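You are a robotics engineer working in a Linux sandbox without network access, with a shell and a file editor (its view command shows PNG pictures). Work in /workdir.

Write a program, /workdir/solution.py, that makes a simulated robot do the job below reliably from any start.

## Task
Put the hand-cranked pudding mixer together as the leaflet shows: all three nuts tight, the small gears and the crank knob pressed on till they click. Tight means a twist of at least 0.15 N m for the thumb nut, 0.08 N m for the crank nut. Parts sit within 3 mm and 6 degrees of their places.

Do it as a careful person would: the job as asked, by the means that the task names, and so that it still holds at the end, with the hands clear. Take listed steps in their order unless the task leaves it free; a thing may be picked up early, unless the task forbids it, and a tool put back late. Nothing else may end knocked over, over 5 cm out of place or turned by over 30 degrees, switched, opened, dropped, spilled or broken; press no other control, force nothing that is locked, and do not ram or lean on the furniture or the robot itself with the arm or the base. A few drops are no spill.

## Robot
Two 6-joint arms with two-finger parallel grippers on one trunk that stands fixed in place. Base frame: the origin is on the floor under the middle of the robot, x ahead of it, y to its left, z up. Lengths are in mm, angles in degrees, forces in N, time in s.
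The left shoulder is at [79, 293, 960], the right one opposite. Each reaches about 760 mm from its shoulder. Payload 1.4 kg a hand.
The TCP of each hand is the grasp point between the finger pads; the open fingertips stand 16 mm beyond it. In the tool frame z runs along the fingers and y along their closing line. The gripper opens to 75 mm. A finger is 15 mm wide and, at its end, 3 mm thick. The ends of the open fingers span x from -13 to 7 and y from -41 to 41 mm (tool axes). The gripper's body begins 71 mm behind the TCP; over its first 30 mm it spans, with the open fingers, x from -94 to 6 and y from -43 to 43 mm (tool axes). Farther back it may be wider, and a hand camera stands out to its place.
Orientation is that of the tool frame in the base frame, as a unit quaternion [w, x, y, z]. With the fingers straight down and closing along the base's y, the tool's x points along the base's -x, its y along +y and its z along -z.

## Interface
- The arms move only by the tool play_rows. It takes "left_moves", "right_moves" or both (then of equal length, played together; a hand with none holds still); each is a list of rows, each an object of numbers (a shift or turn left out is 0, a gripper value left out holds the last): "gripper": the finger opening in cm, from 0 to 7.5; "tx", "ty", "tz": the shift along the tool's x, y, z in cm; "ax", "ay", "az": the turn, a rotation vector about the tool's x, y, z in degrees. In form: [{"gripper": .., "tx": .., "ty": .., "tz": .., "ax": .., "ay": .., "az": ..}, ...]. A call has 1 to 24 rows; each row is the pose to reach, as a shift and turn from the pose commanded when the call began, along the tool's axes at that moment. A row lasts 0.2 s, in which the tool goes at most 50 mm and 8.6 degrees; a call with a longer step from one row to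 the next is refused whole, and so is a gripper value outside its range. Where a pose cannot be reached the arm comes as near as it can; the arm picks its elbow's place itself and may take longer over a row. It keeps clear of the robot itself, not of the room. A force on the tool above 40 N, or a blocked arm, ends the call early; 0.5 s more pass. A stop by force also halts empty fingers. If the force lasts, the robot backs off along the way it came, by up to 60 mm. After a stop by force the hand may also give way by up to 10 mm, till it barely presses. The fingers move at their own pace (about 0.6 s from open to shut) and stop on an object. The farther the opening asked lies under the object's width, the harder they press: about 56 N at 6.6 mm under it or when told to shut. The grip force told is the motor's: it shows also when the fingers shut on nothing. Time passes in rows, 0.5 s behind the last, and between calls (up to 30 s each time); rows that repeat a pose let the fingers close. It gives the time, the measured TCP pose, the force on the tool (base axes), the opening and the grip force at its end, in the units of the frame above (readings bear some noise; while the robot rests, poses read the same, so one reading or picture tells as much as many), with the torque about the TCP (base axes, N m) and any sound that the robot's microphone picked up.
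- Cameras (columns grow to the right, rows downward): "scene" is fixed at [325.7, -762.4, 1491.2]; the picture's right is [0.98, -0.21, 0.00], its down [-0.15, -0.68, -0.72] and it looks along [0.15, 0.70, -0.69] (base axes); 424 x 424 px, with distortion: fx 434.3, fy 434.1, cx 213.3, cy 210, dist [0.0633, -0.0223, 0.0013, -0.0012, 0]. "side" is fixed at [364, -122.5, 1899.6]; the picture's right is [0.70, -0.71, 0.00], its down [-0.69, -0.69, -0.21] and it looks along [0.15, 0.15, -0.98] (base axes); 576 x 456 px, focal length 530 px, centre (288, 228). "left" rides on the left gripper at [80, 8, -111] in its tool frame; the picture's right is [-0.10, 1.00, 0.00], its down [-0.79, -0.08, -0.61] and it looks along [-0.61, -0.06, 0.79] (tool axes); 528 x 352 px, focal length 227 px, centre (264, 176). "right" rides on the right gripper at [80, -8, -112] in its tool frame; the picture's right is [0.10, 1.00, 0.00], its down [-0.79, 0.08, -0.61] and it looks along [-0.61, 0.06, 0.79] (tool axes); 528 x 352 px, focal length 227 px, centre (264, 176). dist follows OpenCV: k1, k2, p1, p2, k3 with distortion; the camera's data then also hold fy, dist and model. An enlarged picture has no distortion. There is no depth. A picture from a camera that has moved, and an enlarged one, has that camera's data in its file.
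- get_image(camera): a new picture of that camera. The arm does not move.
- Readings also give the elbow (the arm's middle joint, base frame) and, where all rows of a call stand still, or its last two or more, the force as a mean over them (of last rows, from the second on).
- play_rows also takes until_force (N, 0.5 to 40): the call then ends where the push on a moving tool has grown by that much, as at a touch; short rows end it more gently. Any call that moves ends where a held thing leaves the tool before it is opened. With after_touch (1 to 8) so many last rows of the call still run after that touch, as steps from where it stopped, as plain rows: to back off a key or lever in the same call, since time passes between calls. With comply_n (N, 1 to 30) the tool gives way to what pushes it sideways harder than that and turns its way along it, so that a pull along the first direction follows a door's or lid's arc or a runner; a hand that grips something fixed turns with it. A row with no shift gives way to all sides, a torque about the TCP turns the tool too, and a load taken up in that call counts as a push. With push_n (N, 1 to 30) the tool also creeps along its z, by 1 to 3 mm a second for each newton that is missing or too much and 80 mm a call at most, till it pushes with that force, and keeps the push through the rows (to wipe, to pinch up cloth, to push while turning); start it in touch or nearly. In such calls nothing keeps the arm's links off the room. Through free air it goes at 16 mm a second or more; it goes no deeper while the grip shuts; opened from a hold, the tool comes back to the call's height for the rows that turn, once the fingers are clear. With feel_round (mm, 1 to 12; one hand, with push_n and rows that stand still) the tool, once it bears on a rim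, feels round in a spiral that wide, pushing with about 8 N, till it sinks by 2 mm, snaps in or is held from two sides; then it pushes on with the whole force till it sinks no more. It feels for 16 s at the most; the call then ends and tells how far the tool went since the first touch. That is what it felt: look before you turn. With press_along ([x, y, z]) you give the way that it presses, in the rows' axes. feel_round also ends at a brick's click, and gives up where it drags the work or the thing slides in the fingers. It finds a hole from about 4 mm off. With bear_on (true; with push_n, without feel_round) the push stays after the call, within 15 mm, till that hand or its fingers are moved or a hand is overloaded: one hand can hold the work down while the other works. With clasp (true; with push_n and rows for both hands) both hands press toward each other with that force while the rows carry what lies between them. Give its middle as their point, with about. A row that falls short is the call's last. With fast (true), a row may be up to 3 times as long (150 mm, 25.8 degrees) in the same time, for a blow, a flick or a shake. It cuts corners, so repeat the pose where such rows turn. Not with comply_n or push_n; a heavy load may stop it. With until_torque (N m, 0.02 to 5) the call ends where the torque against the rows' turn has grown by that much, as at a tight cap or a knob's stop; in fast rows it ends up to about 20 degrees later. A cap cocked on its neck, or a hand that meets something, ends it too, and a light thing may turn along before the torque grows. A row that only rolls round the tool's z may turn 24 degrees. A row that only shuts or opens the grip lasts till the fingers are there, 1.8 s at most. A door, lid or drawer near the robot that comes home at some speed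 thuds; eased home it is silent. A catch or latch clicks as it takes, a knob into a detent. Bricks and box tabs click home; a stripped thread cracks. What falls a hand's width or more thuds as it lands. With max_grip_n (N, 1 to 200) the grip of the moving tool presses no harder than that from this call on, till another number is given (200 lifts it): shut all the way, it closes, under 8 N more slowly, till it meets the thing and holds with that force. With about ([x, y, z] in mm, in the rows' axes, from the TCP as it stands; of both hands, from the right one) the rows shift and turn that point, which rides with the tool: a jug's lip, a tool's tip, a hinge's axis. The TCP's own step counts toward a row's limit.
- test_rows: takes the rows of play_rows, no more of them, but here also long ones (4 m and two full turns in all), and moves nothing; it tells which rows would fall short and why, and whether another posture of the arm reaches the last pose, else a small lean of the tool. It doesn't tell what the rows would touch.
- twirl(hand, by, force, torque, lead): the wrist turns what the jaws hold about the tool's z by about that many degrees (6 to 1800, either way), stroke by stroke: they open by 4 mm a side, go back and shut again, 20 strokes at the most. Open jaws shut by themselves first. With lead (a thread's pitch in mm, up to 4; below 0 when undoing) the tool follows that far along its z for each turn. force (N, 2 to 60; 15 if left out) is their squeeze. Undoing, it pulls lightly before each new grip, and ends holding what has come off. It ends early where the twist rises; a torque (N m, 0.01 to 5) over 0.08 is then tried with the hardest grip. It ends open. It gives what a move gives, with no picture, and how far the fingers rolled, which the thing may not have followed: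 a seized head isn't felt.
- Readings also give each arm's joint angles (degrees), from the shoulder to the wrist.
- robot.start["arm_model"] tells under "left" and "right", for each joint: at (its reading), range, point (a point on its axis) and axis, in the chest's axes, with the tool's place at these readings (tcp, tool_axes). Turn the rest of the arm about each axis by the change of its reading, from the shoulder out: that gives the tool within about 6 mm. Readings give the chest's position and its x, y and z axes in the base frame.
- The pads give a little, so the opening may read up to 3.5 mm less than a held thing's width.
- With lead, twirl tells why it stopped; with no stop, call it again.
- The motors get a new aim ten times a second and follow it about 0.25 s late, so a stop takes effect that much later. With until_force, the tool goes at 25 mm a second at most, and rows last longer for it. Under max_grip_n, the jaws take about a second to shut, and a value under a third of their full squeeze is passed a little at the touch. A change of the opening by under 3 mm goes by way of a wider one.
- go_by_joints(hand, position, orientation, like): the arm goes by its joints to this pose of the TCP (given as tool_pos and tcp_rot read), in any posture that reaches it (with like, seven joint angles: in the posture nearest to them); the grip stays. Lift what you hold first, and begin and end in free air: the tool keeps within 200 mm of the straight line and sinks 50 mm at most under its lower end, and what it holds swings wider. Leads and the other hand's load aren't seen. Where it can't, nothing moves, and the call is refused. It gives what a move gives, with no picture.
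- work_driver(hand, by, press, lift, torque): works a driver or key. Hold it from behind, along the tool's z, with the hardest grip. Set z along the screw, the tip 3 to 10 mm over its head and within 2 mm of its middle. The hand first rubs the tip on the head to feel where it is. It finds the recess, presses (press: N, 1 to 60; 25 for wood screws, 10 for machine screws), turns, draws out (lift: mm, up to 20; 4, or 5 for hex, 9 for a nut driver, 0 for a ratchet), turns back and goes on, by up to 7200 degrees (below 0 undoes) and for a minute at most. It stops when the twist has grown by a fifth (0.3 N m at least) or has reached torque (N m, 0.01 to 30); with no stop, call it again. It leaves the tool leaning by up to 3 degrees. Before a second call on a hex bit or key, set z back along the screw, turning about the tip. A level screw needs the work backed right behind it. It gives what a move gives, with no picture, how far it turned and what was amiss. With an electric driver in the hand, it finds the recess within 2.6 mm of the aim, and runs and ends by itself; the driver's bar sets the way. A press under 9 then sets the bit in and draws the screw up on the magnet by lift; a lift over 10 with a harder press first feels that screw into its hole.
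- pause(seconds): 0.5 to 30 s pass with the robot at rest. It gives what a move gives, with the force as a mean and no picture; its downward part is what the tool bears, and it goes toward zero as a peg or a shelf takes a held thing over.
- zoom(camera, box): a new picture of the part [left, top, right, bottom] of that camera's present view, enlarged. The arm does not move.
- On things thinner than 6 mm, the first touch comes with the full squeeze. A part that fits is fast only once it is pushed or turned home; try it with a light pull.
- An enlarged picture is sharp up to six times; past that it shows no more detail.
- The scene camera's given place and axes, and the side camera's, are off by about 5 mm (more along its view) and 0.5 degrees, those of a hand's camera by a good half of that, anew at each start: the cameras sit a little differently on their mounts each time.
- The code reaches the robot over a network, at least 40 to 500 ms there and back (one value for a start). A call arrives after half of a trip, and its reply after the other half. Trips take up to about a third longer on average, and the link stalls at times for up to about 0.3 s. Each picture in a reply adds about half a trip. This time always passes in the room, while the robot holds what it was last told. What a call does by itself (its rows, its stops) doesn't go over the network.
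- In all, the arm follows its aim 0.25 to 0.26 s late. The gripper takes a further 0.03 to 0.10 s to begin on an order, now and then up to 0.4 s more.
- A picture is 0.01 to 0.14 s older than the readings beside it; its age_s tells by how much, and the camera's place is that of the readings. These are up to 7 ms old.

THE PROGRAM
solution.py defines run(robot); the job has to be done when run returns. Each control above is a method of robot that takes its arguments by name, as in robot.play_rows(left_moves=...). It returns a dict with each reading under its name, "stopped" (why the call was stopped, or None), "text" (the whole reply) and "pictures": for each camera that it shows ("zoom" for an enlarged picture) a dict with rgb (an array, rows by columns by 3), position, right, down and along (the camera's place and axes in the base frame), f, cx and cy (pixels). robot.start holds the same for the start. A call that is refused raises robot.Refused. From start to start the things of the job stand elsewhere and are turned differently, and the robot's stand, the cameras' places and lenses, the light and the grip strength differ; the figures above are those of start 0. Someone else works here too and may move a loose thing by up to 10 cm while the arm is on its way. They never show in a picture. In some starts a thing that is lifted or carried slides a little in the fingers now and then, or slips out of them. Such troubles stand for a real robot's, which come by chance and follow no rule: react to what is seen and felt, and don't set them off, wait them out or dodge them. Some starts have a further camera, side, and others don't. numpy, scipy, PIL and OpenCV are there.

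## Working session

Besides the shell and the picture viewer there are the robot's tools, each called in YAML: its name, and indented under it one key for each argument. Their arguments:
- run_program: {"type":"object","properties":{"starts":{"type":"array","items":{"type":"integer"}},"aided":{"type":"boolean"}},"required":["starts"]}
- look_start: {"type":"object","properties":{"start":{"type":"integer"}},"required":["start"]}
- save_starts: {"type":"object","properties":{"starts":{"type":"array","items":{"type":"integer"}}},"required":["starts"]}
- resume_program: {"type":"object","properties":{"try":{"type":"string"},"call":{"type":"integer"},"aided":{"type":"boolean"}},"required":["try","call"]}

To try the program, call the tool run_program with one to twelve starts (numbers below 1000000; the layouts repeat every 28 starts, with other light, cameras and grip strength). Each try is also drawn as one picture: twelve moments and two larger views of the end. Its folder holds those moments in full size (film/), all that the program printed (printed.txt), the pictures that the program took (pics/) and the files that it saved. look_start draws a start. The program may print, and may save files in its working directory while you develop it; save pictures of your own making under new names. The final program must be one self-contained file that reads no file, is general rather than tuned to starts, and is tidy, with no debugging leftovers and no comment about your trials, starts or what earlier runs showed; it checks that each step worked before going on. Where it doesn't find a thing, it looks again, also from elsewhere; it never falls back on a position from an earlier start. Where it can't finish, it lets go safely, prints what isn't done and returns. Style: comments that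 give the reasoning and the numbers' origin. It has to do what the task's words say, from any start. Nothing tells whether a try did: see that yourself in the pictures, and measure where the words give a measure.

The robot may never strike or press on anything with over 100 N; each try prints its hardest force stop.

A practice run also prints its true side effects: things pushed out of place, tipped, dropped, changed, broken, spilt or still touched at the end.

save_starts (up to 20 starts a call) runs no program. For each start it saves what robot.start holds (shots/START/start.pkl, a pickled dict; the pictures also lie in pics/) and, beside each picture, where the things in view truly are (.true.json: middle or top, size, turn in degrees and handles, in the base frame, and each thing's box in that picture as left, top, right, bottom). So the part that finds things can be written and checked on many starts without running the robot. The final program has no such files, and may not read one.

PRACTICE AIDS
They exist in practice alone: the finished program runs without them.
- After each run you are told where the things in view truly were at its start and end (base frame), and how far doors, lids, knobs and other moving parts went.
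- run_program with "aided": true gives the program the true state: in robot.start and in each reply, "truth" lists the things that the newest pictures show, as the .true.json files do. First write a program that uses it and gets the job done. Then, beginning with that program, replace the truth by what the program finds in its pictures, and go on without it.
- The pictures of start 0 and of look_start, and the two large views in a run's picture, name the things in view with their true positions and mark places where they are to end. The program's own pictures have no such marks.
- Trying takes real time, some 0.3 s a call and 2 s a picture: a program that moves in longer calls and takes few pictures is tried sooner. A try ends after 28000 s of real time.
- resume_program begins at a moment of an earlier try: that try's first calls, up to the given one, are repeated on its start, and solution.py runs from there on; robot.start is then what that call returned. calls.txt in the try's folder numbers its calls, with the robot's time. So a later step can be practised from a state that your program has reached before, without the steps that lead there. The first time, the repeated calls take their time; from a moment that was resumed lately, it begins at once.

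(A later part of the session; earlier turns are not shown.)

```bash
cd /workdir; cat src/85_mixer.py
```

```text
# ======================================================================================
# Putting the mixer together
# ======================================================================================

class Step:
    """One picture of the leaflet. The seats are poses on the bowl, or on the part `on`.

    Heights over the seat, from the parts' sizes: at `arrival` the part first comes alongside
    something, at `entry` it meets its pin, and a nut comes to `rest` on its thread. It passes what is
    alongside `swerve` mm farther out."""

    def __init__(self, kind, seats, entry, arrival=0, on=None, swerve=0, clicks=False, rest=0, pitch=0, torque=0):
        self.kind, self.seats, self.entry, self.arrival = kind, seats, entry, max(entry, arrival)
        self.on, self.swerve, self.clicks = on, swerve, clicks
        self.rest, self.pitch, self.torque = rest, pitch, torque


def pair(x, z):
    return [pose([x, 0, z]), pose([-x, 0, z])]


# The torques are a third over those asked for; at about 0.25 N m the bowl would turn on the table.
STEPS = (
    Step(BEATER, pair(SOCKET, 7), entry=20, arrival=83),
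    Step(BRIDGE, [pose([0, 0, 90])], entry=22),
    Step(THUMB_NUT, pair(STUD, 98), entry=14, rest=7.5, pitch=1.25, torque=0.2),
    Step(SMALL_GEAR, pair(SOCKET, 98), entry=13, clicks=True),
    Step(LARGE_GEAR, [pose([0, 0, 98])], entry=45.5),
    Step(COVER, [pose([0, 0, 98])], entry=12, arrival=46),
    Step(CRANK, [pose([0, 0, 24.5])], entry=9.5, arrival=21, on=LARGE_GEAR),
    Step(CRANK_NUT, [pose([0, 0, 133.4])], entry=10.1, rest=6.1, pitch=1.0, torque=0.11),
    Step(KNOB, [pose([THROW, 0, 7.8])], entry=15, on=CRANK, clicks=True),
    Step(LID, [upright([0, 0, 84.5], yaw) for yaw in (0, 180)], entry=5.5, arrival=37, swerve=3),
)


class Fitter(Handler):

    def seats_of(self, step):
        """The step's seats in the bowl's frame. The gears may have turned, so a part that bears one is looked at."""
        if not step.on:
            return step.seats
        bearer = next(thing for thing in self.mounted if thing.kind is step.on)
        arm = self.find_mixer()
        view = arm.close_up(apply(bearer.T, at_height(ring(2 * bearer.kind.extent), 20)), 3)
        found = self.search(view, bearer, 2, 180)
        debug("bearer", round(found.score, 2), gap(found.T, bearer.T))
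        if found.score > 0.4:
            bearer.T = levelled(bearer.T, yaw_of(found.T))
        on_bowl = inv(self.bowl.T) @ bearer.T
        # Of a hexagon's six ways, this is the one along the bridge.
        return [levelled(on_bowl, wrap(yaw_of(on_bowl), bearer.kind.period)) @ seat for seat in step.seats]

    def fetch(self, kind, seats, rise):
        """Take a part of that kind so that it can be brought down on one of the seats from `rise` mm
        above. Returns the arm and the seat."""
        for hop in range(5):
            goals, options = spun([self.bowl.T @ seat for seat in seats], kind.spins), []
            things = [thing for thing in self.loose() if thing.kind is kind]
            for thing in things:
                move = bringing(self.takes(thing), goals, rise, self.relief([thing]))
                options += [(move, thing)] if move else []
            move, thing = min(options, key=lambda option: option[0].cost, default=(None, None))
            if move and move.cost < 9 + 3 * hop:
                debug("FETCH", kind.name, thing.T[:3, 3].round(), move.arm.name, move.grip.tilt, round(move.cost, 1))
                return move.arm, levelled(inv(self.bowl.T) @ self.take_for(thing, move))
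            self.set_aside(thing or min(things, key=lambda thing: reach_of(self.arms, thing.T[:3, 3])[1]), goals)
        raise Trouble(f"no hand can bring the {kind.name} to its place")

    def offset(self, T, seat):
        """The shift and turn of pose T from a seat, along the bowl's axes."""
        return gap(inv(self.bowl.T) @ T, seat)

    def lower(self, arm, seat, above, pace=2.0):
        """Go down to `above` mm over the seat, and see where the held part has got to. The arm gives
        way by about 1 mm to the newton, so aiming too low presses only lightly."""
        arm.move(shifted(self.bowl.T @ seat, above * UP) @ inv(arm.hold), pace)
        return self.sight_offset(arm, seat)

    def sight_offset(self, arm, seat):
        force = arm.force
        self.sight_both(arm)
        debug("  at", self.offset(arm.T @ arm.hold, seat), "F", force, "true", truth_near(self, arm.held.kind, seat))
        return self.offset(arm.T @ arm.hold, seat)

    def wiggle(self, arm):
        """Rock and twist the held part under the present push, by some 3 mm at its rim."""
        swing = min(math.degrees(3.4 / arm.held.kind.extent), 8)
        part, tool = arm.T @ arm.hold, arm.T
        moves = [np.r_[1.5 * heading(phase), min(swing, 2) * heading(phase + 90) + swing * heading(phase / 2)[1] * UP]
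                 for phase in range(0, 721, 40)]
        arm.play([nudged(arm.aim, gap(nudged(part, move) @ inv(arm.hold), tool)) for move in moves] + [arm.aim])

    def press_home(self, arm, seat, step):
        """Bring a part that has started on its pin all the way down. Returns whether it got there."""
        def is_home(offset):
            return offset[2] - step.rest < 1.8 and (norm(offset[3:5]) < 2.5 or step.kind.extent < 30)

        if step.clicks:
            for force in (4, 8, 14, 20):
                if not arm.clicked:
                    arm.play([arm.aim] * 5, push_n=force, press_along=(-UP @ arm.T[:3, :3]).round(3).tolist())
                    debug("  push", force, arm.force)
            return self.sight_offset(arm, seat)[2] < (3.0 if arm.clicked else 0.8)
        offset = self.offset(arm.T @ arm.hold, seat)
        seat = shifted(seat, offset[:3] * [1, 1, 0])        # the pin now guides it
        for _ in range(8):
            # In stages, so that it can't press with more than 12 N where it catches on the way.
            before, offset = offset[2], self.lower(arm, seat, max(offset[2] - 12, step.rest - 4), 3)
            if not is_home(offset) and offset[2] > before - 8:
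                self.wiggle(arm)
                offset = self.sight_offset(arm, seat)
                if not is_home(offset) and offset[2] > before - 2:
                    return False
            if is_home(offset):
                return True
        return False

    def insert(self, arm, seat, step, away):
        """Put the held part on its pin; where it lands on top, lift it and aim again.

        A pin takes a part from about 1 mm off, and sight may err as much. `odds` tells, for each
        offset as seen, how likely it is to be the true place; each miss lowers it there."""
        shifts = np.stack(np.meshgrid(np.arange(-4, 4.1, 0.25), np.arange(-4, 4.1, 0.25), [0.0]), -1)[:, :, 0]
        odds = (1 + (shifts ** 2).sum(2) / 2.5) ** -2
        arm.clicked = False
        for attempt in range(12):
            best = cv2.GaussianBlur(odds, (0, 0), 3).argmax()       # the arm lands within 0.75 mm of its aim
            aim = shifted(seat, shifts.reshape(-1, 3)[best])
            self.align(arm, aim, step.entry + 5, 1 if attempt else 2, away)
            offset = self.lower(arm, aim, step.entry - 7) + np.r_[(aim - seat)[:3, 3], 0, 0, 0]
            if offset[2] < max(step.entry - 3, (step.entry + step.rest) / 2) and self.press_home(arm, seat, step):
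                return
            debug("STUCK", attempt, (aim - seat)[:2, 3], offset[:2])
            odds *= 1 - 0.85 * np.exp(-((shifts[..., :2] - offset[:2]) ** 2).sum(2) / 1.3)
            clear = step.entry + 5 - self.offset(arm.T @ arm.hold, seat)[2]
            arm.play(arm.line(shifted(arm.aim, (clear + arm.read[2, 3] - arm.aim[2, 3]) * UP), 4))
        raise Trouble(f"the {step.kind.name} does not go on")

    def sight_seated(self, arm, thing, seat):
        """Where a part that has been let go truly sits: its offset from the seat, or None if it isn't there."""
        if not self.sight_mixer([arm.picture()]):
            return None
        view = arm.close_up(apply(thing.T, thing.shape.corners), 6)
        blockers = self.blockers(view, thing.T[:3, 3], [thing])
        starts = thing.T, self.bowl.T @ levelled(seat, yaw_of(inv(self.bowl.T) @ thing.T))
        best = max((fit([view], thing.shape, T, [1, 1, 3, 2, 2, 4], blockers, reach) for T in starts for reach in (1.5, 3)),
                   key=lambda found: found.score)
        debug("SEATED", thing.kind.name, round(best.score, 2), self.offset(best.T, seat), "true", truth_near(self, thing.kind, seat))
        if best.score < 0.35:
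            return None
        thing.T = best.T
        return self.offset(best.T, seat)

    def mount(self, step):
        """Fetch a part of the step and put it on a free seat."""
        taken = [apply(inv(self.bowl.T) @ thing.T, thing.kind.middle) for thing in self.mounted if thing.kind is step.kind]
        seats = [seat for seat in self.seats_of(step)
                 if all(norm(apply(seat, step.kind.middle) - middle) > 30 for middle in taken)]
        arm, seat = self.fetch(step.kind, seats, step.arrival + 16)
        thing, passing = arm.held, seat @ pose([0, step.swerve, 0])
        away = (self.bowl.T @ seat)[:3, 1] * (step.swerve > 0)
        if step.kind is BRIDGE:     # once over its place it hides the ears, so these are first seen from aside
            passing = min((seat @ pose([0, y, 0]) for y in (-45, 45)),
                          key=lambda T: norm((self.bowl.T @ T)[:3, 3] - arm.linkage.base))
        self.go(arm, shifted(self.bowl.T @ passing, (step.arrival + 12) * UP) @ inv(arm.hold))
        if step.kind is BRIDGE:
            self.align(arm, passing, step.entry + 8, 1)
        if step.arrival > step.entry:
            self.align(arm, passing, step.arrival + 6, 1, away)
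            arm.move(shifted(self.bowl.T @ passing, (step.entry + 10) * UP) @ inv(arm.hold), 6)
        self.insert(arm, seat, step, away)
        self.let_go(arm)
        seat = shifted(seat, step.rest * UP)
        offset = self.sight_seated(arm, thing, seat)
        if offset is not None and not arm.clicked and (offset[2] > 2.8 or norm(offset[3:5]) > 5.5 + 10 * (step.kind.extent < 30)):
            raise Trouble(f"the {step.kind.name} does not sit right")
        thing.T = self.bowl.T @ levelled(seat, yaw_of(inv(self.bowl.T) @ thing.T) if step.kind.extent < 60 else None)
        self.mounted.append(thing)

    # ---- nuts ----

    def winding(self, seat, kind):
        """The arm, its grip and the longest run of the hand's headings in which it can hold a nut on its stud."""
        relief, best = self.relief(), None
        for tilt in (0, 10, 20, 30):
            grip = Grip(kind, 1, 0, tilt, 10)
            for arm in self.arms:
                out = self.bowl.T[:3] @ seat[:, 3] - arm.linkage.base
                run, middle = [], math.degrees(math.atan2(out[1], out[0]))
                for yaw in middle + np.arange(-120, 121, 10):
                    tool = levelled(self.bowl.T @ seat, yaw) @ inv(grip.hold)
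                    fits = strain(arm, tool, grip.gape, relief) is not None and all(
                        arm.joints_for(shifted(tool, up * UP), 6) is not None for up in (0, 30))
                    run = run + [yaw] if fits else []
                    if len(run) > 3 and (not best or len(run) - tilt / 4 > best[0]):
                        best = len(run) - tilt / 4, arm, grip, run[-1], run[0]
        if not best:
            raise Trouble(f"no hand can turn the {kind.name}")
        return best[1:]

    def wind(self, nut, step):
        """Screw a nut that rests on its thread down and tight, stroke by stroke, looking after each."""
        seat = min(step.seats, key=lambda seat: norm(self.offset(nut.T, seat)[:3]))
        arm, grip, first, last = self.winding(seat, nut.kind)
        debug("WIND", arm.name, grip.tilt, round(first - last))

        def tool(yaw, above):
            return shifted(levelled(self.bowl.T @ seat, yaw), above * UP) @ inv(grip.hold)

        def sweep(a, b, above, pace, **options):
            aims = [arm.aim]
            for yaw in np.linspace(a, b, math.ceil(abs(b - a) / pace) + 2)[1:]:
                aims += between(aims[-1], arm.aim_for(tool(yaw, above)), 20)
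            stopped = arm.play(aims[1:], **options)
            return stopped, (a + b) / 2 + wrap(yaw_of(arm.T @ grip.hold) - (a + b) / 2)

        def look():
            if not self.sight_mixer([arm.picture()]):
                raise Trouble("the bowl is not where it was")
            if not self.look_at(arm, nut, 2):
                self.lose(nut)
                raise Trouble(f"the {nut.kind.name} is no longer on its stud")
            seen = self.offset(nut.T, seat)[2]
            nut.T = shifted(levelled(self.bowl.T @ seat, yaw_of(nut.T)), max(seen, 0) * UP)
            return seen

        def stroke(height, angle, pace, squeeze, torque):
            """Returns whether the twist has risen by that torque, and the nut's height."""
            arm.play([arm.aim], 0, max_grip_n=squeeze)
            stopped, yaw = sweep(first, first - angle, height - 3, pace, until_torque=torque)
            debug("  stroke", round(first - yaw), bool(stopped), arm.opening, arm.reply[arm.name + "_moment"], (stopped or "")[25:60])
            height = max(height - step.pitch * (first - yaw) / 360, 0)
            arm.play([arm.aim], grip.gape)
            sweep(yaw, first, height, 7)
            arm.settle()
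            nut.T = shifted(levelled(self.bowl.T @ seat, yaw_of(nut.T)), height * UP)
            height = look()
            debug("  height", round(height, 1), truth_near(self, nut.kind, seat))
            return "torque" in (stopped or ""), height

        self.go(arm, tool(first, step.rest + 20), grip.gape)
        arm.approach(tool(first, step.rest + 20))
        height = look()
        arm.move(tool(first, height), pace=6)
        # Twice the strokes that the thread needs. The soft grip slips before the bowl would turn.
        stops = 0
        for _ in range(math.ceil(720 * step.rest / step.pitch / (first - last)) + 6):
            before = self.bowl.T
            stopped, height = stroke(height, *((20, 2, 30, step.torque) if stops else (first - last, 7, 14, 0.08)))
            stopped |= bool(stops) and abs(gap(self.bowl.T, before)[5]) > 3
            # It is down if it stops less than 3.5 mm up, which is twice what sight may err by.
            stops = stops + 1 if stopped and height < 3.5 else 0
            if stops == 3:
                nut.tight = True
                break
        arm.play(arm.line(arm.aim_for(tool(first, 25)), 8), max_grip_n=200)
        if not nut.tight:
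            raise Trouble(f"the {nut.kind.name} does not get tight")

    # ---- the whole job ----

    def do(self, step):
        """Whatever is left of a step."""
        while True:
            if self.workplace is None:
                self.bring_bowl()
            done = [thing for thing in self.mounted if thing.kind is step.kind]
            slack = [thing for thing in done if step.pitch and not thing.tight]
            if slack:
                self.wind(slack[0], step)
            elif len(done) < len(step.seats):
                self.mount(step)
            else:
                return
            dump(self, step.kind.name.replace(" ", "") + str(len(done)) + "t" * bool(slack))

    def free_hand(self):
        """Leave the busy hand empty and clear of things. A part that it still holds goes back where it stood."""
        arm = self.busy
        arm.rest()
        arm.adrift = True
        arm.settle()
        if arm.held and arm.opening < 4:
            arm.held.T = arm.T @ arm.hold
            self.lose(arm.held)
            arm.held = None
        if arm.held:
            self.lift(arm)
            self.put_down(arm, arm.held.home)
        else:
            arm.play([arm.aim] * 2, min(arm.opening + 12, 75), max_grip_n=200)
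            self.withdraw(arm, 30)

    def persist(self, job):
        """Do a job; after any trouble, take stock and go on from there."""
        for attempt in range(8):
            try:
                if attempt:
                    self.free_hand()
                    self.find_mixer()
                    if self.workplace is not None and not self.at_workplace():
                        self.workplace = None
                self.find_missing()
                return job()
            except Trouble as trouble:
                print(f"Trying again: {trouble}.")
                debug("TROUBLE", trouble); on_trouble(self)
        raise Trouble("it went wrong too often")
```

run_program:
  starts: [1,4,7,10]
  aided: true

```text
start 1: the program ran to its end; ended at 810 s after 570 calls; force stops 0; side effects: hw crank is still touched; picture: runs/035_start1/film.png
truly, at the start (base frame, mm): mixer bowl middle [583.0, 82.0, 776.0], turned 90.0 degrees; wire beater middle [629.0, -239.0, 776.0], turned -36.0 degrees; wire beater middle [574.0, -316.0, 776.0], turned 151.0 degrees; gear bridge middle [434.0, 408.0, 751.0], turned -100.0 degrees; large gear middle [693.0, -168.0, 737.0], turned 94.0 degrees; gear cover middle [417.0, 118.0, 731.0], turned -75.0 degrees; crank arm middle [444.0, -357.0, 731.0], turned -16.0 degrees; splash lid middle [535.0, 422.0, 738.0], turned -100.0 degrees; splash lid middle [632.0, 405.0, 738.0], turned -100.0 degrees; small gear middle [330.0, -124.0, 728.0], turned 159.0 degrees; small gear middle [320.0, -234.0, 728.0], turned 134.0 degrees; thumb nut middle [513.0, -349.0, 727.0], turned -177.0 degrees; thumb nut middle [457.0, -88.0, 731.0], turned -13.0 degrees; crank nut middle [336.0, 192.0, 726.0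], turned 10.0 degrees; crank knob middle [563.0, 266.0, 742.0], turned 1.0 degrees; grey lid tray middle [537.0, 389.0, 726.0], turned -100.0 degrees
truly, at the end (base frame, mm): mixer bowl middle [408.0, 52.0, 776.0], turned 87.0 degrees; wire beater middle [629.0, -239.0, 776.0], turned -36.0 degrees; wire beater middle [574.0, -316.0, 776.0], turned 151.0 degrees; gear bridge middle [409.0, 53.0, 837.0], turned -93.0 degrees; large gear middle [409.0, 54.0, 835.0], turned 150.0 degrees; gear cover middle [409.0, 53.0, 829.0], turned 88.0 degrees; crank arm middle [409.0, 29.0, 866.0], turned -92.0 degrees; splash lid middle [535.0, 422.0, 738.0], turned -100.0 degrees; splash lid middle [632.0, 405.0, 738.0], turned -100.0 degrees; small gear middle [330.0, -124.0, 728.0], turned 159.0 degrees; small gear middle [320.0, -234.0, 728.0], turned 134.0 degrees; thumb nut middle [513.0, -349.0, 727.0], turned -177.0 degrees; thumb nut middle [457.0, -88.0, 731.0], turned -13.0 degrees; crank nut middle [336.0, 192.0, 726.0], turned 10.0 degrees; crank knob middle [563.0, 266.0, 742.0], turned 1.0 degrees; grey gear tray middle [498.0, -196.0, 732.0], turned -90.0 degrees
Trying again: the right arm can't reach [407.  60. 873.].

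start 4: the program ran to its end; ended at 645 s after 419 calls; force stops 1, the hardest at 40 N; side effects: hw crank is still touched; picture: runs/035_start4/film.png
truly, at the start (base frame, mm): mixer bowl middle [455.0, -184.0, 776.0], turned -3.0 degrees; wire beater middle [292.0, -534.0, 772.0], turned 165.0 degrees; wire beater middle [433.0, -377.0, 772.0], turned 99.0 degrees; gear bridge middle [377.0, 83.0, 751.0], turned 88.0 degrees; large gear middle [619.0, -334.0, 737.0], turned -31.0 degrees; gear cover middle [463.0, -533.0, 735.0], turned -90.0 degrees; crank arm middle [372.0, -493.0, 735.0], turned -142.0 degrees; splash lid middle [455.0, 112.0, 738.0], turned -91.0 degrees; splash lid middle [553.0, 110.0, 738.0], turned -91.0 degrees; small gear middle [666.0, -502.0, 728.0], turned 9.0 degrees; small gear middle [432.0, -750.0, 728.0], turned -37.0 degrees; thumb nut middle [282.0, -470.0, 727.0], turned 14.0 degrees; thumb nut middle [396.0, -664.0, 731.0], turned -126.0 degrees; crank nut middle [278.0, -112.0, 726.0], turned 133.0 degrees; crank knob middle [654.0, -35.0, 738.0], turned -11.0 degrees; grey lid tray middle [462.0, 79.0, 726.0], turned -91.0 degrees
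truly, at the end (base frame, mm): mixer bowl middle [412.0, -169.0, 776.0], turned -47.0 degrees; wire beater middle [292.0, -534.0, 772.0], turned 165.0 degrees; wire beater middle [433.0, -377.0, 772.0], turned 99.0 degrees; gear bridge middle [410.0, -169.0, 837.0], turned -47.0 degrees; large gear middle [410.0, -169.0, 835.0], turned -46.0 degrees; gear cover middle [410.0, -169.0, 829.0], turned -47.0 degrees; crank arm middle [394.0, -157.0, 960.0], turned 134.0 degrees; splash lid middle [456.0, 111.0, 738.0], turned -92.0 degrees; splash lid middle [553.0, 110.0, 738.0], turned -91.0 degrees; small gear middle [666.0, -502.0, 728.0], turned 9.0 degrees; small gear middle [432.0, -750.0, 728.0], turned -37.0 degrees; thumb nut middle [282.0, -470.0, 727.0], turned 14.0 degrees; thumb nut middle [396.0, -664.0, 731.0], turned -126.0 degrees; crank nut middle [278.0, -112.0, 726.0], turned 133.0 degrees; crank knob middle [654.0, -35.0, 738.0], turned -11.0 degrees; grey lid tray middle [462.0, 79.0, 726.0], turned -91.0 degrees
Trying again: the right arm was stopped on its way: stopped in row 9 (right hand): the held thing left the tool; the commanded pose is now the measured one.
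Trying again: the fingers did not get hold of the crank arm.
Trying again: the crank arm has slipped in the fingers.
Trying again: the crank arm has slipped in the fingers.
Trying again: the crank arm has slipped in the fingers.
Trying again: the crank arm has slipped in the fingers.
Trying again: the crank arm has slipped in the fingers.
Trying again: the crank arm has slipped in the fingers.
Trying again: the crank arm has slipped in the fingers.

start 7: the program ran to its end; ended at 955 s after 640 calls; force stops 0; side effects: hw crank is still touched; picture: runs/035_start7/film.png
truly, at the start (base frame, mm): mixer bowl middle [635.0, 46.0, 776.0], turned -94.0 degrees; wire beater middle [486.0, 67.0, 772.0], turned 109.0 degrees; wire beater middle [377.0, -150.0, 772.0], turned 33.0 degrees; gear bridge middle [457.0, 355.0, 751.0], turned -71.0 degrees; large gear middle [671.0, -325.0, 741.0], turned 98.0 degrees; gear cover middle [624.0, -172.0, 735.0], turned -143.0 degrees; crank arm middle [582.0, -310.0, 735.0], turned 162.0 degrees; splash lid middle [539.0, 416.0, 738.0], turned -71.0 degrees; splash lid middle [632.0, 448.0, 738.0], turned -71.0 degrees; small gear middle [487.0, 173.0, 728.0], turned -45.0 degrees; small gear middle [498.0, -76.0, 728.0], turned 35.0 degrees; thumb nut middle [417.0, 22.0, 727.0], turned 65.0 degrees; thumb nut middle [475.0, -473.0, 727.0], turned 166.0 degrees; crank nut middle [416.0, 157.0, 726.0], turned -26.0 degrees; crank knob middle [429.0, -66.0, 738.0], turned 17.0 degrees; grey gear tray middle [548.0, -246.0, 732.0], turned -90.0 degrees
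truly, at the end (base frame, mm): mixer bowl middle [417.0, 42.0, 776.0], turned -94.0 degrees; wire beater middle [484.0, -158.0, 776.0], turned 95.0 degrees; wire beater middle [377.0, -150.0, 772.0], turned 33.0 degrees; gear bridge middle [417.0, 41.0, 837.0], turned -94.0 degrees; large gear middle [418.0, 41.0, 835.0], turned 146.0 degrees; gear cover middle [417.0, 40.0, 829.0], turned -95.0 degrees; crank arm middle [416.0, 15.0, 868.0], turned -95.0 degrees; splash lid middle [539.0, 416.0, 738.0], turned -71.0 degrees; splash lid middle [632.0, 448.0, 738.0], turned -71.0 degrees; small gear middle [487.0, 173.0, 728.0], turned -45.0 degrees; small gear middle [498.0, -76.0, 728.0], turned 35.0 degrees; thumb nut middle [384.0, 263.0, 727.0], turned 140.0 degrees; thumb nut middle [475.0, -473.0, 727.0], turned 166.0 degrees; crank nut middle [406.0, 208.0, 726.0], turned -27.0 degrees; crank knob middle [382.0, 322.0, 738.0], turned -28.0 degrees; grey gear tray middle [549.0, -245.0, 732.0], turned -90.0 degrees
Trying again: the crank nut is not where it was.
Trying again: the fingers did not get hold of the crank arm.
Trying again: the fingers did not get hold of the crank arm.

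start 10: the program ran to its end; ended at 818 s after 613 calls; force stops 0; side effects: hw crank is still touched; picture: runs/035_start10/film.png
truly, at the start (base frame, mm): mixer bowl middle [548.0, 144.0, 776.0], turned -90.0 degrees; wire beater middle [598.0, -143.0, 772.0], turned 42.0 degrees; wire beater middle [552.0, -58.0, 776.0], turned 100.0 degrees; gear bridge middle [363.0, 431.0, 751.0], turned -84.0 degrees; large gear middle [628.0, -30.0, 737.0], turned -11.0 degrees; gear cover middle [443.0, -92.0, 735.0], turned -90.0 degrees; crank arm middle [499.0, -228.0, 735.0], turned 80.0 degrees; splash lid middle [456.0, 474.0, 738.0], turned -84.0 degrees; splash lid middle [554.0, 485.0, 738.0], turned -84.0 degrees; small gear middle [294.0, 195.0, 728.0], turned -62.0 degrees; small gear middle [662.0, -229.0, 728.0], turned 80.0 degrees; thumb nut middle [404.0, 198.0, 727.0], turned 148.0 degrees; thumb nut middle [574.0, -308.0, 727.0], turned -80.0 degrees; crank nut middle [334.0, 142.0, 726.0], turned 135.0 degrees; crank knob middle [270.0, 349.0, 738.0], turned 44.0 degrees; grey lid tray middle [467.0, 443.0, 726.0], turned -84.0 degrees
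truly, at the end (base frame, mm): mixer bowl middle [394.0, 89.0, 776.0], turned -110.0 degrees; wire beater middle [598.0, -143.0, 772.0], turned 42.0 degrees; wire beater middle [552.0, -58.0, 776.0], turned 100.0 degrees; gear bridge middle [395.0, 90.0, 837.0], turned -110.0 degrees; large gear middle [395.0, 90.0, 835.0], turned -49.0 degrees; gear cover middle [395.0, 90.0, 829.0], turned -110.0 degrees; crank arm middle [404.0, 113.0, 867.0], turned 70.0 degrees; splash lid middle [456.0, 474.0, 738.0], turned -84.0 degrees; splash lid middle [554.0, 485.0, 738.0], turned -84.0 degrees; small gear middle [294.0, 195.0, 728.0], turned -62.0 degrees; small gear middle [662.0, -229.0, 728.0], turned 80.0 degrees; thumb nut middle [341.0, 241.0, 727.0], turned 162.0 degrees; thumb nut middle [574.0, -308.0, 727.0], turned -80.0 degrees; crank nut middle [439.0, 343.0, 730.0], turned -165.0 degrees; crank knob middle [270.0, 349.0, 738.0], turned 44.0 degrees; grey gear tray middle [443.0, -137.0, 732.0], turned -89.0 degrees
Trying again: the thumb nut is not where it was.
Trying again: the bowl is not where it was.
Trying again: the bowl is not where it was.
```

```bash
cd /workdir; for s in 1 4 7 10; do echo == $s; grep -E "TRIAL|END" runs/035_start$s/debug.txt | cut -c1-200; done
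```

```text
== 1
TRIAL 0 False [np.float64(10.5), np.float64(10.7)] [0.2 0.4] [406.8  52.6]
TRIAL 0 False [np.float64(11.3), np.float64(11.5)] [0.2 0.4] [408.1  53.6]
TRIAL 1 False [np.float64(9.8), [5.0, 0.5, 9.9], [4.7, 0.1, 10.6], np.float64(11.5)] [ 0.2 -0.7] [408.6  53.6]
TRIAL 2 False [np.float64(9.4), [4.8, -0.3, 9.5], [4.6, -0.8, 10.5], np.float64(10.7)] [0.5 0.2] [408.4  53.9]
TRIAL 0 False [np.float64(10.8), np.float64(10.6)] [-0.3  0.3] [407.9  54.6]
TRIAL 1 False [np.float64(9.9), [4.9, -1.2, 10.0], [4.3, -1.9, 10.7], np.float64(11.3)] [0.2 0.1] [409.1  53.7]
TRIAL 2 False [np.float64(9.6), [4.8, -0.2, 9.7], [4.4, -0.8, 10.7], np.float64(11.3)] [0.  0.3] [408.5  54.3]
TRIAL 0 False [np.float64(11.3), np.float64(11.4)] [-0.4 -0.1] [408.7  54.5]
TRIAL 1 False [np.float64(11.0), [2.2, -1.6, 11.1], [2.1, -1.9, 11.4], np.float64(11.4)] [-0.2  0.3] [409.   54.5]
TRIAL 2 False [np.float64(11.0), [1.9, -0.6, 10.9], [1.7, -1.1, 11.4], np.float64(11.0)] [ 0.  -0.1] [408.4  55.8]
TRIAL 0 False [np.float64(10.7), np.float64(10.9)] [-0.4 -0.1] [409.2  54.7]
TRIAL 1 False [np.float64(10.1), [4.3, -2.1, 10.1], [3.4, -2.7, 10.7], np.float64(10.7)] [ 0.  -0.1] [409.2  55.4]
TRIAL 2 False [np.float64(9.8), [4.3, -0.6, 9.7], [3.3, -1.2, 10.7], np.float64(10.7)] [0.6 0.5] [409.5  55.4]
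TRIAL 0 False [np.float64(10.6), np.float64(10.8)] [-1.4 -0.9] [409.5  55. ]
TRIAL 1 False [np.float64(10.2), [4.6, -2.0, 10.1], [2.6, -2.5, 11.1], np.float64(11.1)] [-0.1 -0.2] [409.3  55.4]
TRIAL 2 False [np.float64(9.7), [4.2, -0.2, 9.9], [4.0, -0.7, 10.7], np.float64(11.1)] [0.1 0.1] [409.4  56. ]
TRIAL 0 False [np.float64(10.6), np.float64(10.5)] [ 1.1 -0.6] [409.   56.6]
TRIAL 1 False [np.float64(10.1), [4.7, -2.1, 10.0], [3.4, -2.6, 10.9], np.float64(10.9)] [-0.2  1. ] [409.8  56.3]
TRIAL 2 False [np.float64(9.8), [3.9, -1.3, 9.9], [2.6, -1.8, 10.9], np.float64(10.9)] [0.3 0.3] [409.7  56.4]
END 
== 4
TRIAL 0 False [np.float64(9.0), np.float64(11.4)] [0.2 0.4] [ 407.  -172.7]
TRIAL 1 False [np.float64(10.6), [3.5, -1.0, 10.9], [3.4, -1.1, 11.0], np.float64(8.7)] [ 0.2 -0.7] [ 407.2 -172.8]
TRIAL 2 False [np.float64(9.0), [3.8, 0.9, 8.6], [3.9, 1.0, 9.7], np.float64(9.5)] [0.5 0.2] [ 407.4 -172.4]
TRIAL 0 True [np.float64(9.3), np.float64(-0.4)] [-0.3  0.3] [ 408.6 -172.3]
TRIAL 1 False [np.float64(9.0), [3.2, 0.6, 8.9], [3.4, 0.9, 9.4], np.float64(9.6)] [0.2 0.1] [ 407.8 -172.4]
TRIAL 2 True [np.float64(10.6), [0.8, 0.5, 4.9], [1.1, 0.7, 1.7]] [0.  0.3] [ 409.3 -173.3]
TRIAL 0 True [np.float64(9.3), np.float64(-0.2)] [-0.4 -0.1] [ 408.5 -172.2]
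TRIAL 1 True [np.float64(5.0), [1.1, 0.3, 2.7], [1.4, 0.3, 1.7]] [-0.2  0.3] [ 408.8 -172.5]
END it went wrong too often
== 7
TRIAL 0 False [np.float64(9.1), np.float64(9.3)] [0.2 0.4] [410.6  38.8]
TRIAL 1 False [np.float64(10.8), [1.6, -2.2, 11.0], [3.5, -2.0, 10.0], np.float64(9.6)] [ 0.2 -0.7] [411.2  38.8]
TRIAL 2 False [np.float64(10.6), [1.7, -1.8, 10.8], [3.6, -1.4, 9.9], np.float64(9.6)] [0.5 0.2] [411.5  38.3]
TRIAL 0 False [np.float64(9.4), np.float64(9.3)] [-0.3  0.3] [411.4  38.6]
TRIAL 1 False [np.float64(10.9), [1.0, -0.6, 10.6], [3.0, -0.4, 9.7], np.float64(9.6)] [0.2 0.1] [411.   38.7]
TRIAL 2 False [np.float64(10.8), [-0.0, -1.4, 10.8], [2.2, -1.1, 9.6], np.float64(9.4)] [0.  0.3] [411.2  38.7]
TRIAL 0 False [np.float64(9.3), np.float64(6.7)] [-0.4 -0.1] [411.6  39. ]
TRIAL 1 False [np.float64(11.0), [1.4, -1.4, 10.8], [3.5, -1.3, 9.9], np.float64(9.7)] [-0.2  0.3] [411.3  38.5]
TRIAL 2 False [np.float64(10.4), [-0.3, -0.8, 10.5], [1.5, -0.7, 9.9], np.float64(9.8)] [ 0.  -0.1] [411.3  38.5]
TRIAL 0 False [np.float64(9.5), np.float64(9.5)] [-0.4 -0.1] [411.6  38.6]
TRIAL 1 False [np.float64(10.6), [-0.6, -1.1, 11.0], [2.0, -0.9, 9.6], np.float64(9.4)] [ 0.  -0.1] [411.6  38.5]
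TRIAL 2 False [np.float64(10.5), [0.1, -1.9, 10.6], [1.9, -1.6, 9.8], np.float64(9.4)] [0.6 0.5] [411.1  39.5]
TRIAL 0 False [np.float64(9.2), np.float64(9.2)] [-1.4 -0.9] [411.5  38.9]
TRIAL 1 False [np.float64(11.7), [-0.7, -2.4, 11.5], [1.6, -2.2, 9.9], np.float64(9.5)] [-0.1 -0.2] [411.6  39.1]
TRIAL 2 True [np.float64(4.9), [-2.3, -0.7, 4.5], [0.2, -0.0, 2.1]] [0.1 0.1] [413.3  38.4]
TRIAL 0 True [np.float64(9.0), np.float64(-0.2)] [ 1.1 -0.6] [412.9  39. ]
TRIAL 1 False [np.float64(11.0), [0.6, -1.5, 11.0], [3.2, -1.4, 9.8], np.float64(9.5)] [-0.2  1. ] [411.5  39.2]
TRIAL 2 False [np.float64(10.2), [0.6, -1.4, 10.3], [2.3, -1.2, 9.8], np.float64(9.6)] [0.3 0.3] [411.5  39.2]
END 
== 10
TRIAL 0 False [np.float64(9.3), np.float64(9.3)] [0.2 0.4] [390.9  87. ]
TRIAL 1 False [np.float64(9.1), [-0.4, -0.2, 9.3], [1.0, -1.1, 9.5], np.float64(9.5)] [ 0.2 -0.7] [391.3  87.8]
TRIAL 2 True [np.float64(9.2), [1.0, -0.3, 4.7], [-0.8, -0.0, 5.6]] [0.5 0.2] [392.9  87.3]
TRIAL 0 True [np.float64(9.7), np.float64(1.0)] [-0.3  0.3] [391.6  88.7]
TRIAL 1 True [np.float64(9.6), [0.4, -0.5, 4.2], [-0.1, -0.4, 2.7]] [0.2 0.1] [392.6  88.3]
TRIAL 2 True [np.float64(9.7), [0.4, -0.4, 4.5], [0.2, -0.7, 3.7]] [0.  0.3] [392.1  88.9]
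TRIAL 0 False [np.float64(10.3), np.float64(10.4)] [-0.4 -0.1] [391.5  87.8]
TRIAL 1 True [np.float64(9.7), [0.5, 0.1, 3.8], [-0.2, 0.0, 2.0]] [-0.2  0.3] [392.4  88.7]
TRIAL 2 True [np.float64(9.6), [0.4, -0.2, 5.1], [-1.1, 0.1, 4.1]] [ 0.  -0.1] [392.1  89.3]
TRIAL 0 False [np.float64(10.5), np.float64(10.6)] [-0.4 -0.1] [391.8  87.9]
TRIAL 1 True [np.float64(9.8), [0.0, -0.3, 4.9], [-0.7, 0.3, 3.9]] [ 0.  -0.1] [392.5  89.4]
TRIAL 2 True [np.float64(6.7), [-0.7, -0.8, 4.6], [-0.6, -0.7, 3.0]] [0.6 0.5] [392.7  88.7]
TRIAL 0 True [np.float64(10.0), np.float64(1.0)] [-1.4 -0.9] [392.1  89.8]
TRIAL 1 True [np.float64(10.2), [-0.2, -0.2, 4.8], [-0.4, -0.3, 4.4]] [-0.1 -0.2] [393.1  89.9]
TRIAL 2 False [np.float64(11.7), [-0.3, 1.2, 11.9], [2.1, 0.2, 11.0], np.float64(10.9)] [0.1 0.1] [392.2  89.7]
TRIAL 0 False [np.float64(10.7), np.float64(10.8)] [ 1.1 -0.6] [392.   89.6]
TRIAL 1 False [np.float64(11.2), [0.3, 0.2, 11.3], [3.2, -0.7, 10.7], np.float64(10.7)] [-0.2  1. ] [392.   90.1]
TRIAL 2 False [np.float64(11.5), [-1.2, 1.4, 11.6], [1.1, 0.3, 10.7], np.float64(10.9)] [0.3 0.3] [392.2  90.3]
END 
```

```bash
cd /workdir; cat src/80_hands.py
```

```text
# ======================================================================================
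# Taking, carrying and putting down
# ======================================================================================

def levelled(T, yaw=None):
    return upright(T[:3, 3], yaw_of(T) if yaw is None else yaw)


class Handler(Lookout):

    def __init__(self, robot):
        super().__init__(robot)
        self.reserved = []      # outlines on the table within which nothing may be put down
        self.known_table = None
        self.workplace = None   # where the bowl is to stand
        self.hemmed_in = []     # parts that no hand can take until the bowl has made way
        self.tried = []         # (kind, pose of the tool) of all takings so far

    def on_table(self, point):
        """How far inside the stretch that is known to be table a point lies. The robot stands square
        to the table, so that is the box round all that stood on it."""
        if self.known_table is None:
            feet = np.concatenate([apply(thing.T, thing.kind.rim) for thing in self.things if thing is not self.bowl])
            self.known_table = np.array([feet.min(0), feet.max(0)])[:, :2]
        return min(*(point[:2] - self.known_table[0]), *(self.known_table[1] - point[:2]))

    # ---- one part ----

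    def pick(self, thing, arm, grip):
        """Take a standing part. The hand keeps its planned heading where the part is round."""
        yaw = yaw_of(thing.T) if thing.kind.spins is ANY else None

        def tool():
            return levelled(thing.T, yaw) @ inv(grip.hold)

        def hover():
            T = hover_over(arm, tool(), grip.rise)
            if T is None:
                raise Trouble(f"the {thing.kind.name} is just out of reach in this grip")
            return T

        self.tried.append((thing.kind, tool()))
        self.go(arm, hover(), grip.gape)
        arm.approach(hover())
        if not self.look_at(arm, thing, 10):
            self.lose(thing)
            raise Trouble(f"the {thing.kind.name} is not where it was")
        arm.approach(hover())
        arm.move(tool(), pace=8)
        debug("down", gap(arm.T, tool()))
        self.look_at(arm, thing, 3)
        for _ in range(2):
            miss = gap(arm.T, tool())
            if norm(miss[:2]) > 1.8 or abs(miss[2]) > 1.5:
                arm.play([nudged(arm.aim, -0.7 * miss)])
                debug("down", gap(arm.T, tool()))
        arm.play([arm.aim] * 2, 0)
        debug("shut", gap(arm.T, tool()), arm.opening, arm.reply[arm.name + "_grip_force"])
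        if not grip.holds(arm.opening):
            self.lose(thing)
            raise Trouble(f"the fingers did not get hold of the {thing.kind.name}")
        hold = inv(arm.T) @ thing.T
        # The fingers have drawn the handle to the middle between them.
        arm.held, arm.hold = thing, shifted(hold, [0, -apply(hold, thing.kind.handles[grip.handle][0])[1], 0])
        arm.grip = grip
        if thing.T[2, 3] < TABLE + 9 and norm((thing.T - self.bowl.T)[:2, 3]) > 80:
            thing.home = upright(thing.T[:3, 3], yaw_of(thing.T))
        self.lift(arm)
        self.sight_held(arm, arm.close_up(apply(arm.T @ arm.hold, thing.shape.corners), 12))

    def lift(self, arm):
        """Draw the held part straight up, off the table or off the pin that it is on."""
        points = apply(arm.T @ arm.hold, arm.held.kind.points)
        self.withdraw(arm, max(15, 6 - self.relief([arm.held]).room(points[points[:, 2] < points[:, 2].min() + 4], 0)))
        self.check_hold(arm)

    def check_hold(self, arm):
        if not arm.grip.holds(arm.opening):
            raise Trouble(f"the {arm.held.kind.name} has slipped in the fingers")

    def let_go(self, arm):
        thing, grip = arm.held, arm.grip
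        thing.T, arm.held = arm.T @ arm.hold, None
        arm.play([arm.aim] * 2, grip.gape)
        arm.settle()
        self.withdraw(arm, grip.rise)

    def withdraw(self, arm, rise):
        """Straight up, or as far as the arm's reach allows."""
        for height in np.arange(rise, 0, -4):
            hover = hover_over(arm, arm.T, height)
            if hover is not None:
                arm.move(hover, pace=8)
                return

    def put_down(self, arm, T):
        thing, tool = arm.held, T @ inv(arm.hold)
        self.go(arm, shifted(tool, 12 * UP))
        arm.approach(shifted(tool, 8 * UP), 2)
        arm.move(shifted(tool, -2 * UP), pace=2.5)
        debug("put", gap(arm.T, tool), arm.force)
        self.let_go(arm)
        thing.T = upright([*thing.T[:2, 3], T[2, 3]], yaw_of(thing.T))
        if not self.look_at(arm, thing, 10):
            self.lose(thing)
            raise Trouble(f"the {thing.kind.name} did not stay where it was put down")

    def takes(self, thing, makeshift=False):
        """The ways to take a part, best first. A way that has been tried there counts as worse."""
        takes = takings(self.arms, thing.kind, thing.T, self.relief([thing]), makeshift)
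        for kind, tool in self.tried:
            if kind is thing.kind and norm((tool - thing.T)[:3, 3]) < 150:
                for take in takes:
                    apart = gap(thing.T @ inv(take.grip.hold), tool)
                    take.cost += 2.0 * (norm(apart[:3]) < 20 and norm(apart[3:]) < 25)
        return sorted(takes, key=lambda take: take.cost)

    def ways_to_take(self, thing):
        """The best ways to take a part; whatever is in the way of all of them is set aside first."""
        for _ in range(3):
            takes = self.takes(thing)
            if not takes or takes[0].cost > 6.5:
                takes = sorted(takes + self.takes(thing, makeshift=True), key=lambda take: take.cost)
            if takes:
                return takes
            others = sorted((other for other in self.loose() if other is not thing),
                            key=lambda other: norm(other.T[:3, 3] - thing.T[:3, 3]))[:5]
            for blocker in others + [None]:
                relief = self.relief([thing] + ([blocker] if blocker else others))
                takes = takings(self.arms, thing.kind, thing.T, relief, True)
                if takes:
                    break
            else:
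                break
            hand = apply(thing.T @ inv(takes[0].grip.hold), hand_points(75, 1))
            self.reserved.append(cv2.convexHull(hand[:, :2].astype(np.float32)))
            try:
                self.set_aside(blocker or others[0])
            finally:
                self.reserved.pop()
        self.hemmed_in.append(thing)
        self.workplace = None
        raise Trouble(f"no hand can take the {thing.kind.name}")

    def spots(self, thing, wanted, relief):
        """Free places for a part, best first: handy for the arm that works at `wanted`."""
        arm, found = reach_of(self.arms, wanted)[0], []
        middle = thing.kind.middle
        for x in range(280, 640, 20):
            for y in range(-700, 701, 20):
                spot = np.array([x, y, 0.0])
                floor = float(relief.under(spot))
                if floor < TABLE + 5 and self.on_table(spot) > 25 and norm(apply(thing.T, middle)[:2] - spot[:2]) > 30:
                    far = norm((spot - arm.linkage.base)[:2])
                    cost = max(far - 420, 300 - far, 0) / 30 + norm((spot - wanted)[:2]) / 400
                    found.append((cost + 0.8 * sum(relief.under(spot, beside) > floor + 9 for beside in (44, 60)), spot + floor * UP))
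        return sorted(found, key=lambda pair: pair[0]), middle

    def set_aside(self, thing, goals=None, wanted=None):
        """Put a part on a free and handy spot, turned as nearly as may be like one of the goals."""
        takes, relief = self.ways_to_take(thing), self.relief([thing])
        wanted = goals[0][:3, 3] if goals else self.workplace[:3, 3]
        spots, middle = self.spots(thing, wanted, relief)
        best, tried = None, 0
        for cost, spot in spots:
            if best and (best.cost < cost + takes[0].cost + 0.5 or tried > 12):
                break
            poses = [upright(spot, yaw_of(thing.T) + spin) @ pose(-middle) for spin in ANY]
            poses = [T for T in poses if self.is_free(thing, T, relief)]
            tried += bool(poses)
            for T in poses if goals and thing.kind.spins is not ANY else [None] * bool(poses):
                askew = 0 if T is None else min(abs(wrap(yaw_of(T) - yaw_of(goal))) for goal in goals) / 30
                move = bringing(takes[:60], poses if T is None else [T], 25, relief)
                if move and (not best or move.cost + cost + askew < best.cost):
                    best = Move(move.cost + cost + askew, move.arm, move.grip, move.goal)
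        if not best:
            raise Trouble(f"there is no place to put the {thing.kind.name}")
        debug("ASIDE", thing.kind.name, thing.T[:3, 3].round(), best.arm.name, best.grip.tilt, best.grip.handle, round(best.cost, 1), best.goal[:3, 3].round(), round(yaw_of(best.goal)))
        self.put_down(best.arm, self.take_for(thing, best))

    def is_free(self, thing, T, relief):
        rim = apply(T, thing.kind.rim)
        if relief.under(apply(T, thing.kind.points), 14).max() > T[2, 3] + 0.5 or min(map(self.on_table, rim[::4])) < 5:
            return False
        return not any(cv2.pointPolygonTest(outline, (float(x), float(y)), True) > -12
                       for outline in self.reserved for x, y, _ in rim[::2])

    def take_for(self, thing, move):
        """Take the part, and return its goal: a round one's is turned so that the hand's heading is as planned."""
        self.pick(thing, move.arm, move.grip)
        goal = move.goal
        if thing.kind.spins is ANY:
            goal = levelled(goal, yaw_of(goal @ inv(move.grip.hold) @ move.arm.hold))
        return goal

    def align(self, arm, seat, above, looks=2, away=np.zeros(3)):
        """Bring the held part to `above` mm over its seat (a pose in the bowl's frame), by sight."""
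        def tool():
            return shifted(self.bowl.T @ seat, above * UP) @ inv(arm.hold)

        for k in range(looks):
            arm.approach(tool(), 2, away)
            self.sight_both(arm)
            debug("align", gap(arm.T @ arm.hold, shifted(self.bowl.T @ seat, above * UP)), arm.lag)
        arm.approach(tool(), 1, away)

    def sight_both(self, arm):
        """See the held part and the mixer from the same place, so that the arm's errors cancel."""
        wide = arm.picture()
        close = arm.close_up(apply(arm.T @ arm.hold, arm.held.shape.corners), 12)
        wide.T = close.T
        self.check_hold(arm)
        if not self.sight_held(arm, close):
            raise Trouble(f"the {arm.held.kind.name} can't be made out in the fingers")
        wide.cover = close.cover = arm.cover()
        if not self.sight_mixer([wide, close]):
            raise Trouble("the bowl is not where it was")

    # ---- the bowl ----

    def choose_workplace(self):
        """Where the bowl should stand, so that an upright hand can turn all three nuts."""
        start, others, options = levelled(self.bowl.T), [t for t in self.things if t not in [self.bowl] + self.mounted], []
        for dx in range(-255, 91, 15):
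            for dy in range(-120, 121, 15):
                for turn in range(-90, 91, 15):
                    T = nudged(start, np.array([dx, dy, 0, 0, 0, turn]))
                    far = [reach_of(self.arms, apply(T, [x, 0, 0]))[1] for x in (-STUD, 0, STUD)]
                    other = max(norm((T[:3, 3] - arm.linkage.base)[:2]) for arm in self.arms)
                    cost = sum(max(r - 430, 330 - r, 0) for r in far) / 14 + max(other - 500, 0) / 40
                    makes_way = all(norm((thing.T - T)[:2, 3]) > norm((thing.T - start)[:2, 3]) + 40 for thing in self.hemmed_in)
                    if makes_way and self.on_table(T[:3, 3]) > 50 and T[0, 3] < self.middle[0] + 10:
                        options.append((cost + math.hypot(dx, dy) / 200 + abs(turn) / 50, T))
        best = None
        for cost, T in sorted(options, key=lambda pair: pair[0]):
            if best and best[0] <= cost:
                break
            swept = swept_by(slide_poses(start, T), others)
            if all(thing.kind.handles and thing not in self.hemmed_in for thing in swept):
                cost += sum(2.0 if thing.kind in (BEATER, BRIDGE, LID) else 0.8 for thing in swept)
                if (not best or cost < best[0]) and self.rim_grip(T, swept):
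                    best = cost, T, swept
        if not best:
            raise Trouble("there is no place within reach for the bowl")
        debug("WORKPLACE", round(best[0], 1), start[:3, 3].round(), best[1][:3, 3].round(), round(yaw_of(best[1])), [t.kind.name for t in best[2]])
        return best[1]

    def rim_grip(self, T, but=()):
        """The best (arm, pose of the tool on the bowl) for sliding the bowl to T."""
        relief, on_bowl = self.relief([self.bowl, *self.mounted, *but]), Relief(self.mounted)
        poses, found = slide_poses(levelled(self.bowl.T), T), []
        for arm in self.arms:
            for grip in rim_grips():
                if (arm.joints_for(shifted(poses[0] @ grip, 45 * UP)) is not None
                        and strain(arm, poses[0] @ grip, 30, on_bowl) is not None):
                    costs = [strain(arm, P @ grip, 30, relief) for P in poses[:-1:4] + poses[-1:]]
                    if None not in costs:
                        # Pulled by the point that leads, the bowl follows without twisting the grip.
                        leads = unit(poses[0][:3, :3] @ (grip[:3, 3] * [1, 1, 0])) @ unit(T[:3, 3] - poses[0][:3, 3])
                        found.append((max(costs) - leads, arm, grip))
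        return min(found, key=lambda option: option[0])[1:] if found else None

    def at_workplace(self):
        miss = gap(self.bowl.T, self.workplace)
        return norm(miss[:2]) < 25 and abs(miss[5]) < 12

    def bring_bowl(self):
        self.workplace = self.choose_workplace()
        if self.at_workplace() and not self.hemmed_in:
            return
        poses = slide_poses(levelled(self.bowl.T), self.workplace)
        track = np.concatenate([ring(112, at=T[:2, 3]) for T in poses] + [footprint(poses[-1])])
        self.reserved.append(cv2.convexHull(track.astype(np.float32)))
        try:
            for thing in sorted(swept_by(poses, self.loose()), key=lambda thing: thing.T[0, 3]):
                self.set_aside(thing)
        finally:
            self.reserved.pop()
        found = self.rim_grip(self.workplace)
        if not found:
            raise Trouble("no hand can take the bowl's rim")
        arm, grip = found

        def tool(back=0):
            return levelled(self.bowl.T) @ grip @ pose([0, 0, -back])

        self.go(arm, tool(35), 30)
        arm.approach(tool(35))
        if not self.sight_mixer([arm.picture()], 6):
            raise Trouble("the bowl is not where it was")
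        arm.approach(tool(30))
        arm.move(tool(), pace=8)
        arm.play([arm.aim] * 2, 0)
        debug("rim", arm.opening, gap(arm.T, tool()))
        held = inv(arm.T) @ self.bowl.T
        self.workplace[2, 3] = self.bowl.T[2, 3]
        path = slide_poses(levelled(self.bowl.T), self.workplace)
        aims = [arm.aim]
        for T in path:
            aims += between(aims[-1], arm.aim_for(shifted(T @ grip, 1.0 * UP)), 8)
        arm.play(aims[1:] + aims[-1:])
        debug("slid", arm.opening, arm.force, gap(arm.T @ held, self.workplace))
        self.shift_mixer(levelled(arm.T @ held))
        arm.play([arm.aim] * 2, 30)
        arm.move(arm.T @ pose([0, 0, -35]), pace=8)
        self.hemmed_in = []
        self.find_mixer()
        debug("BOWL", gap(self.bowl.T, self.workplace))
```

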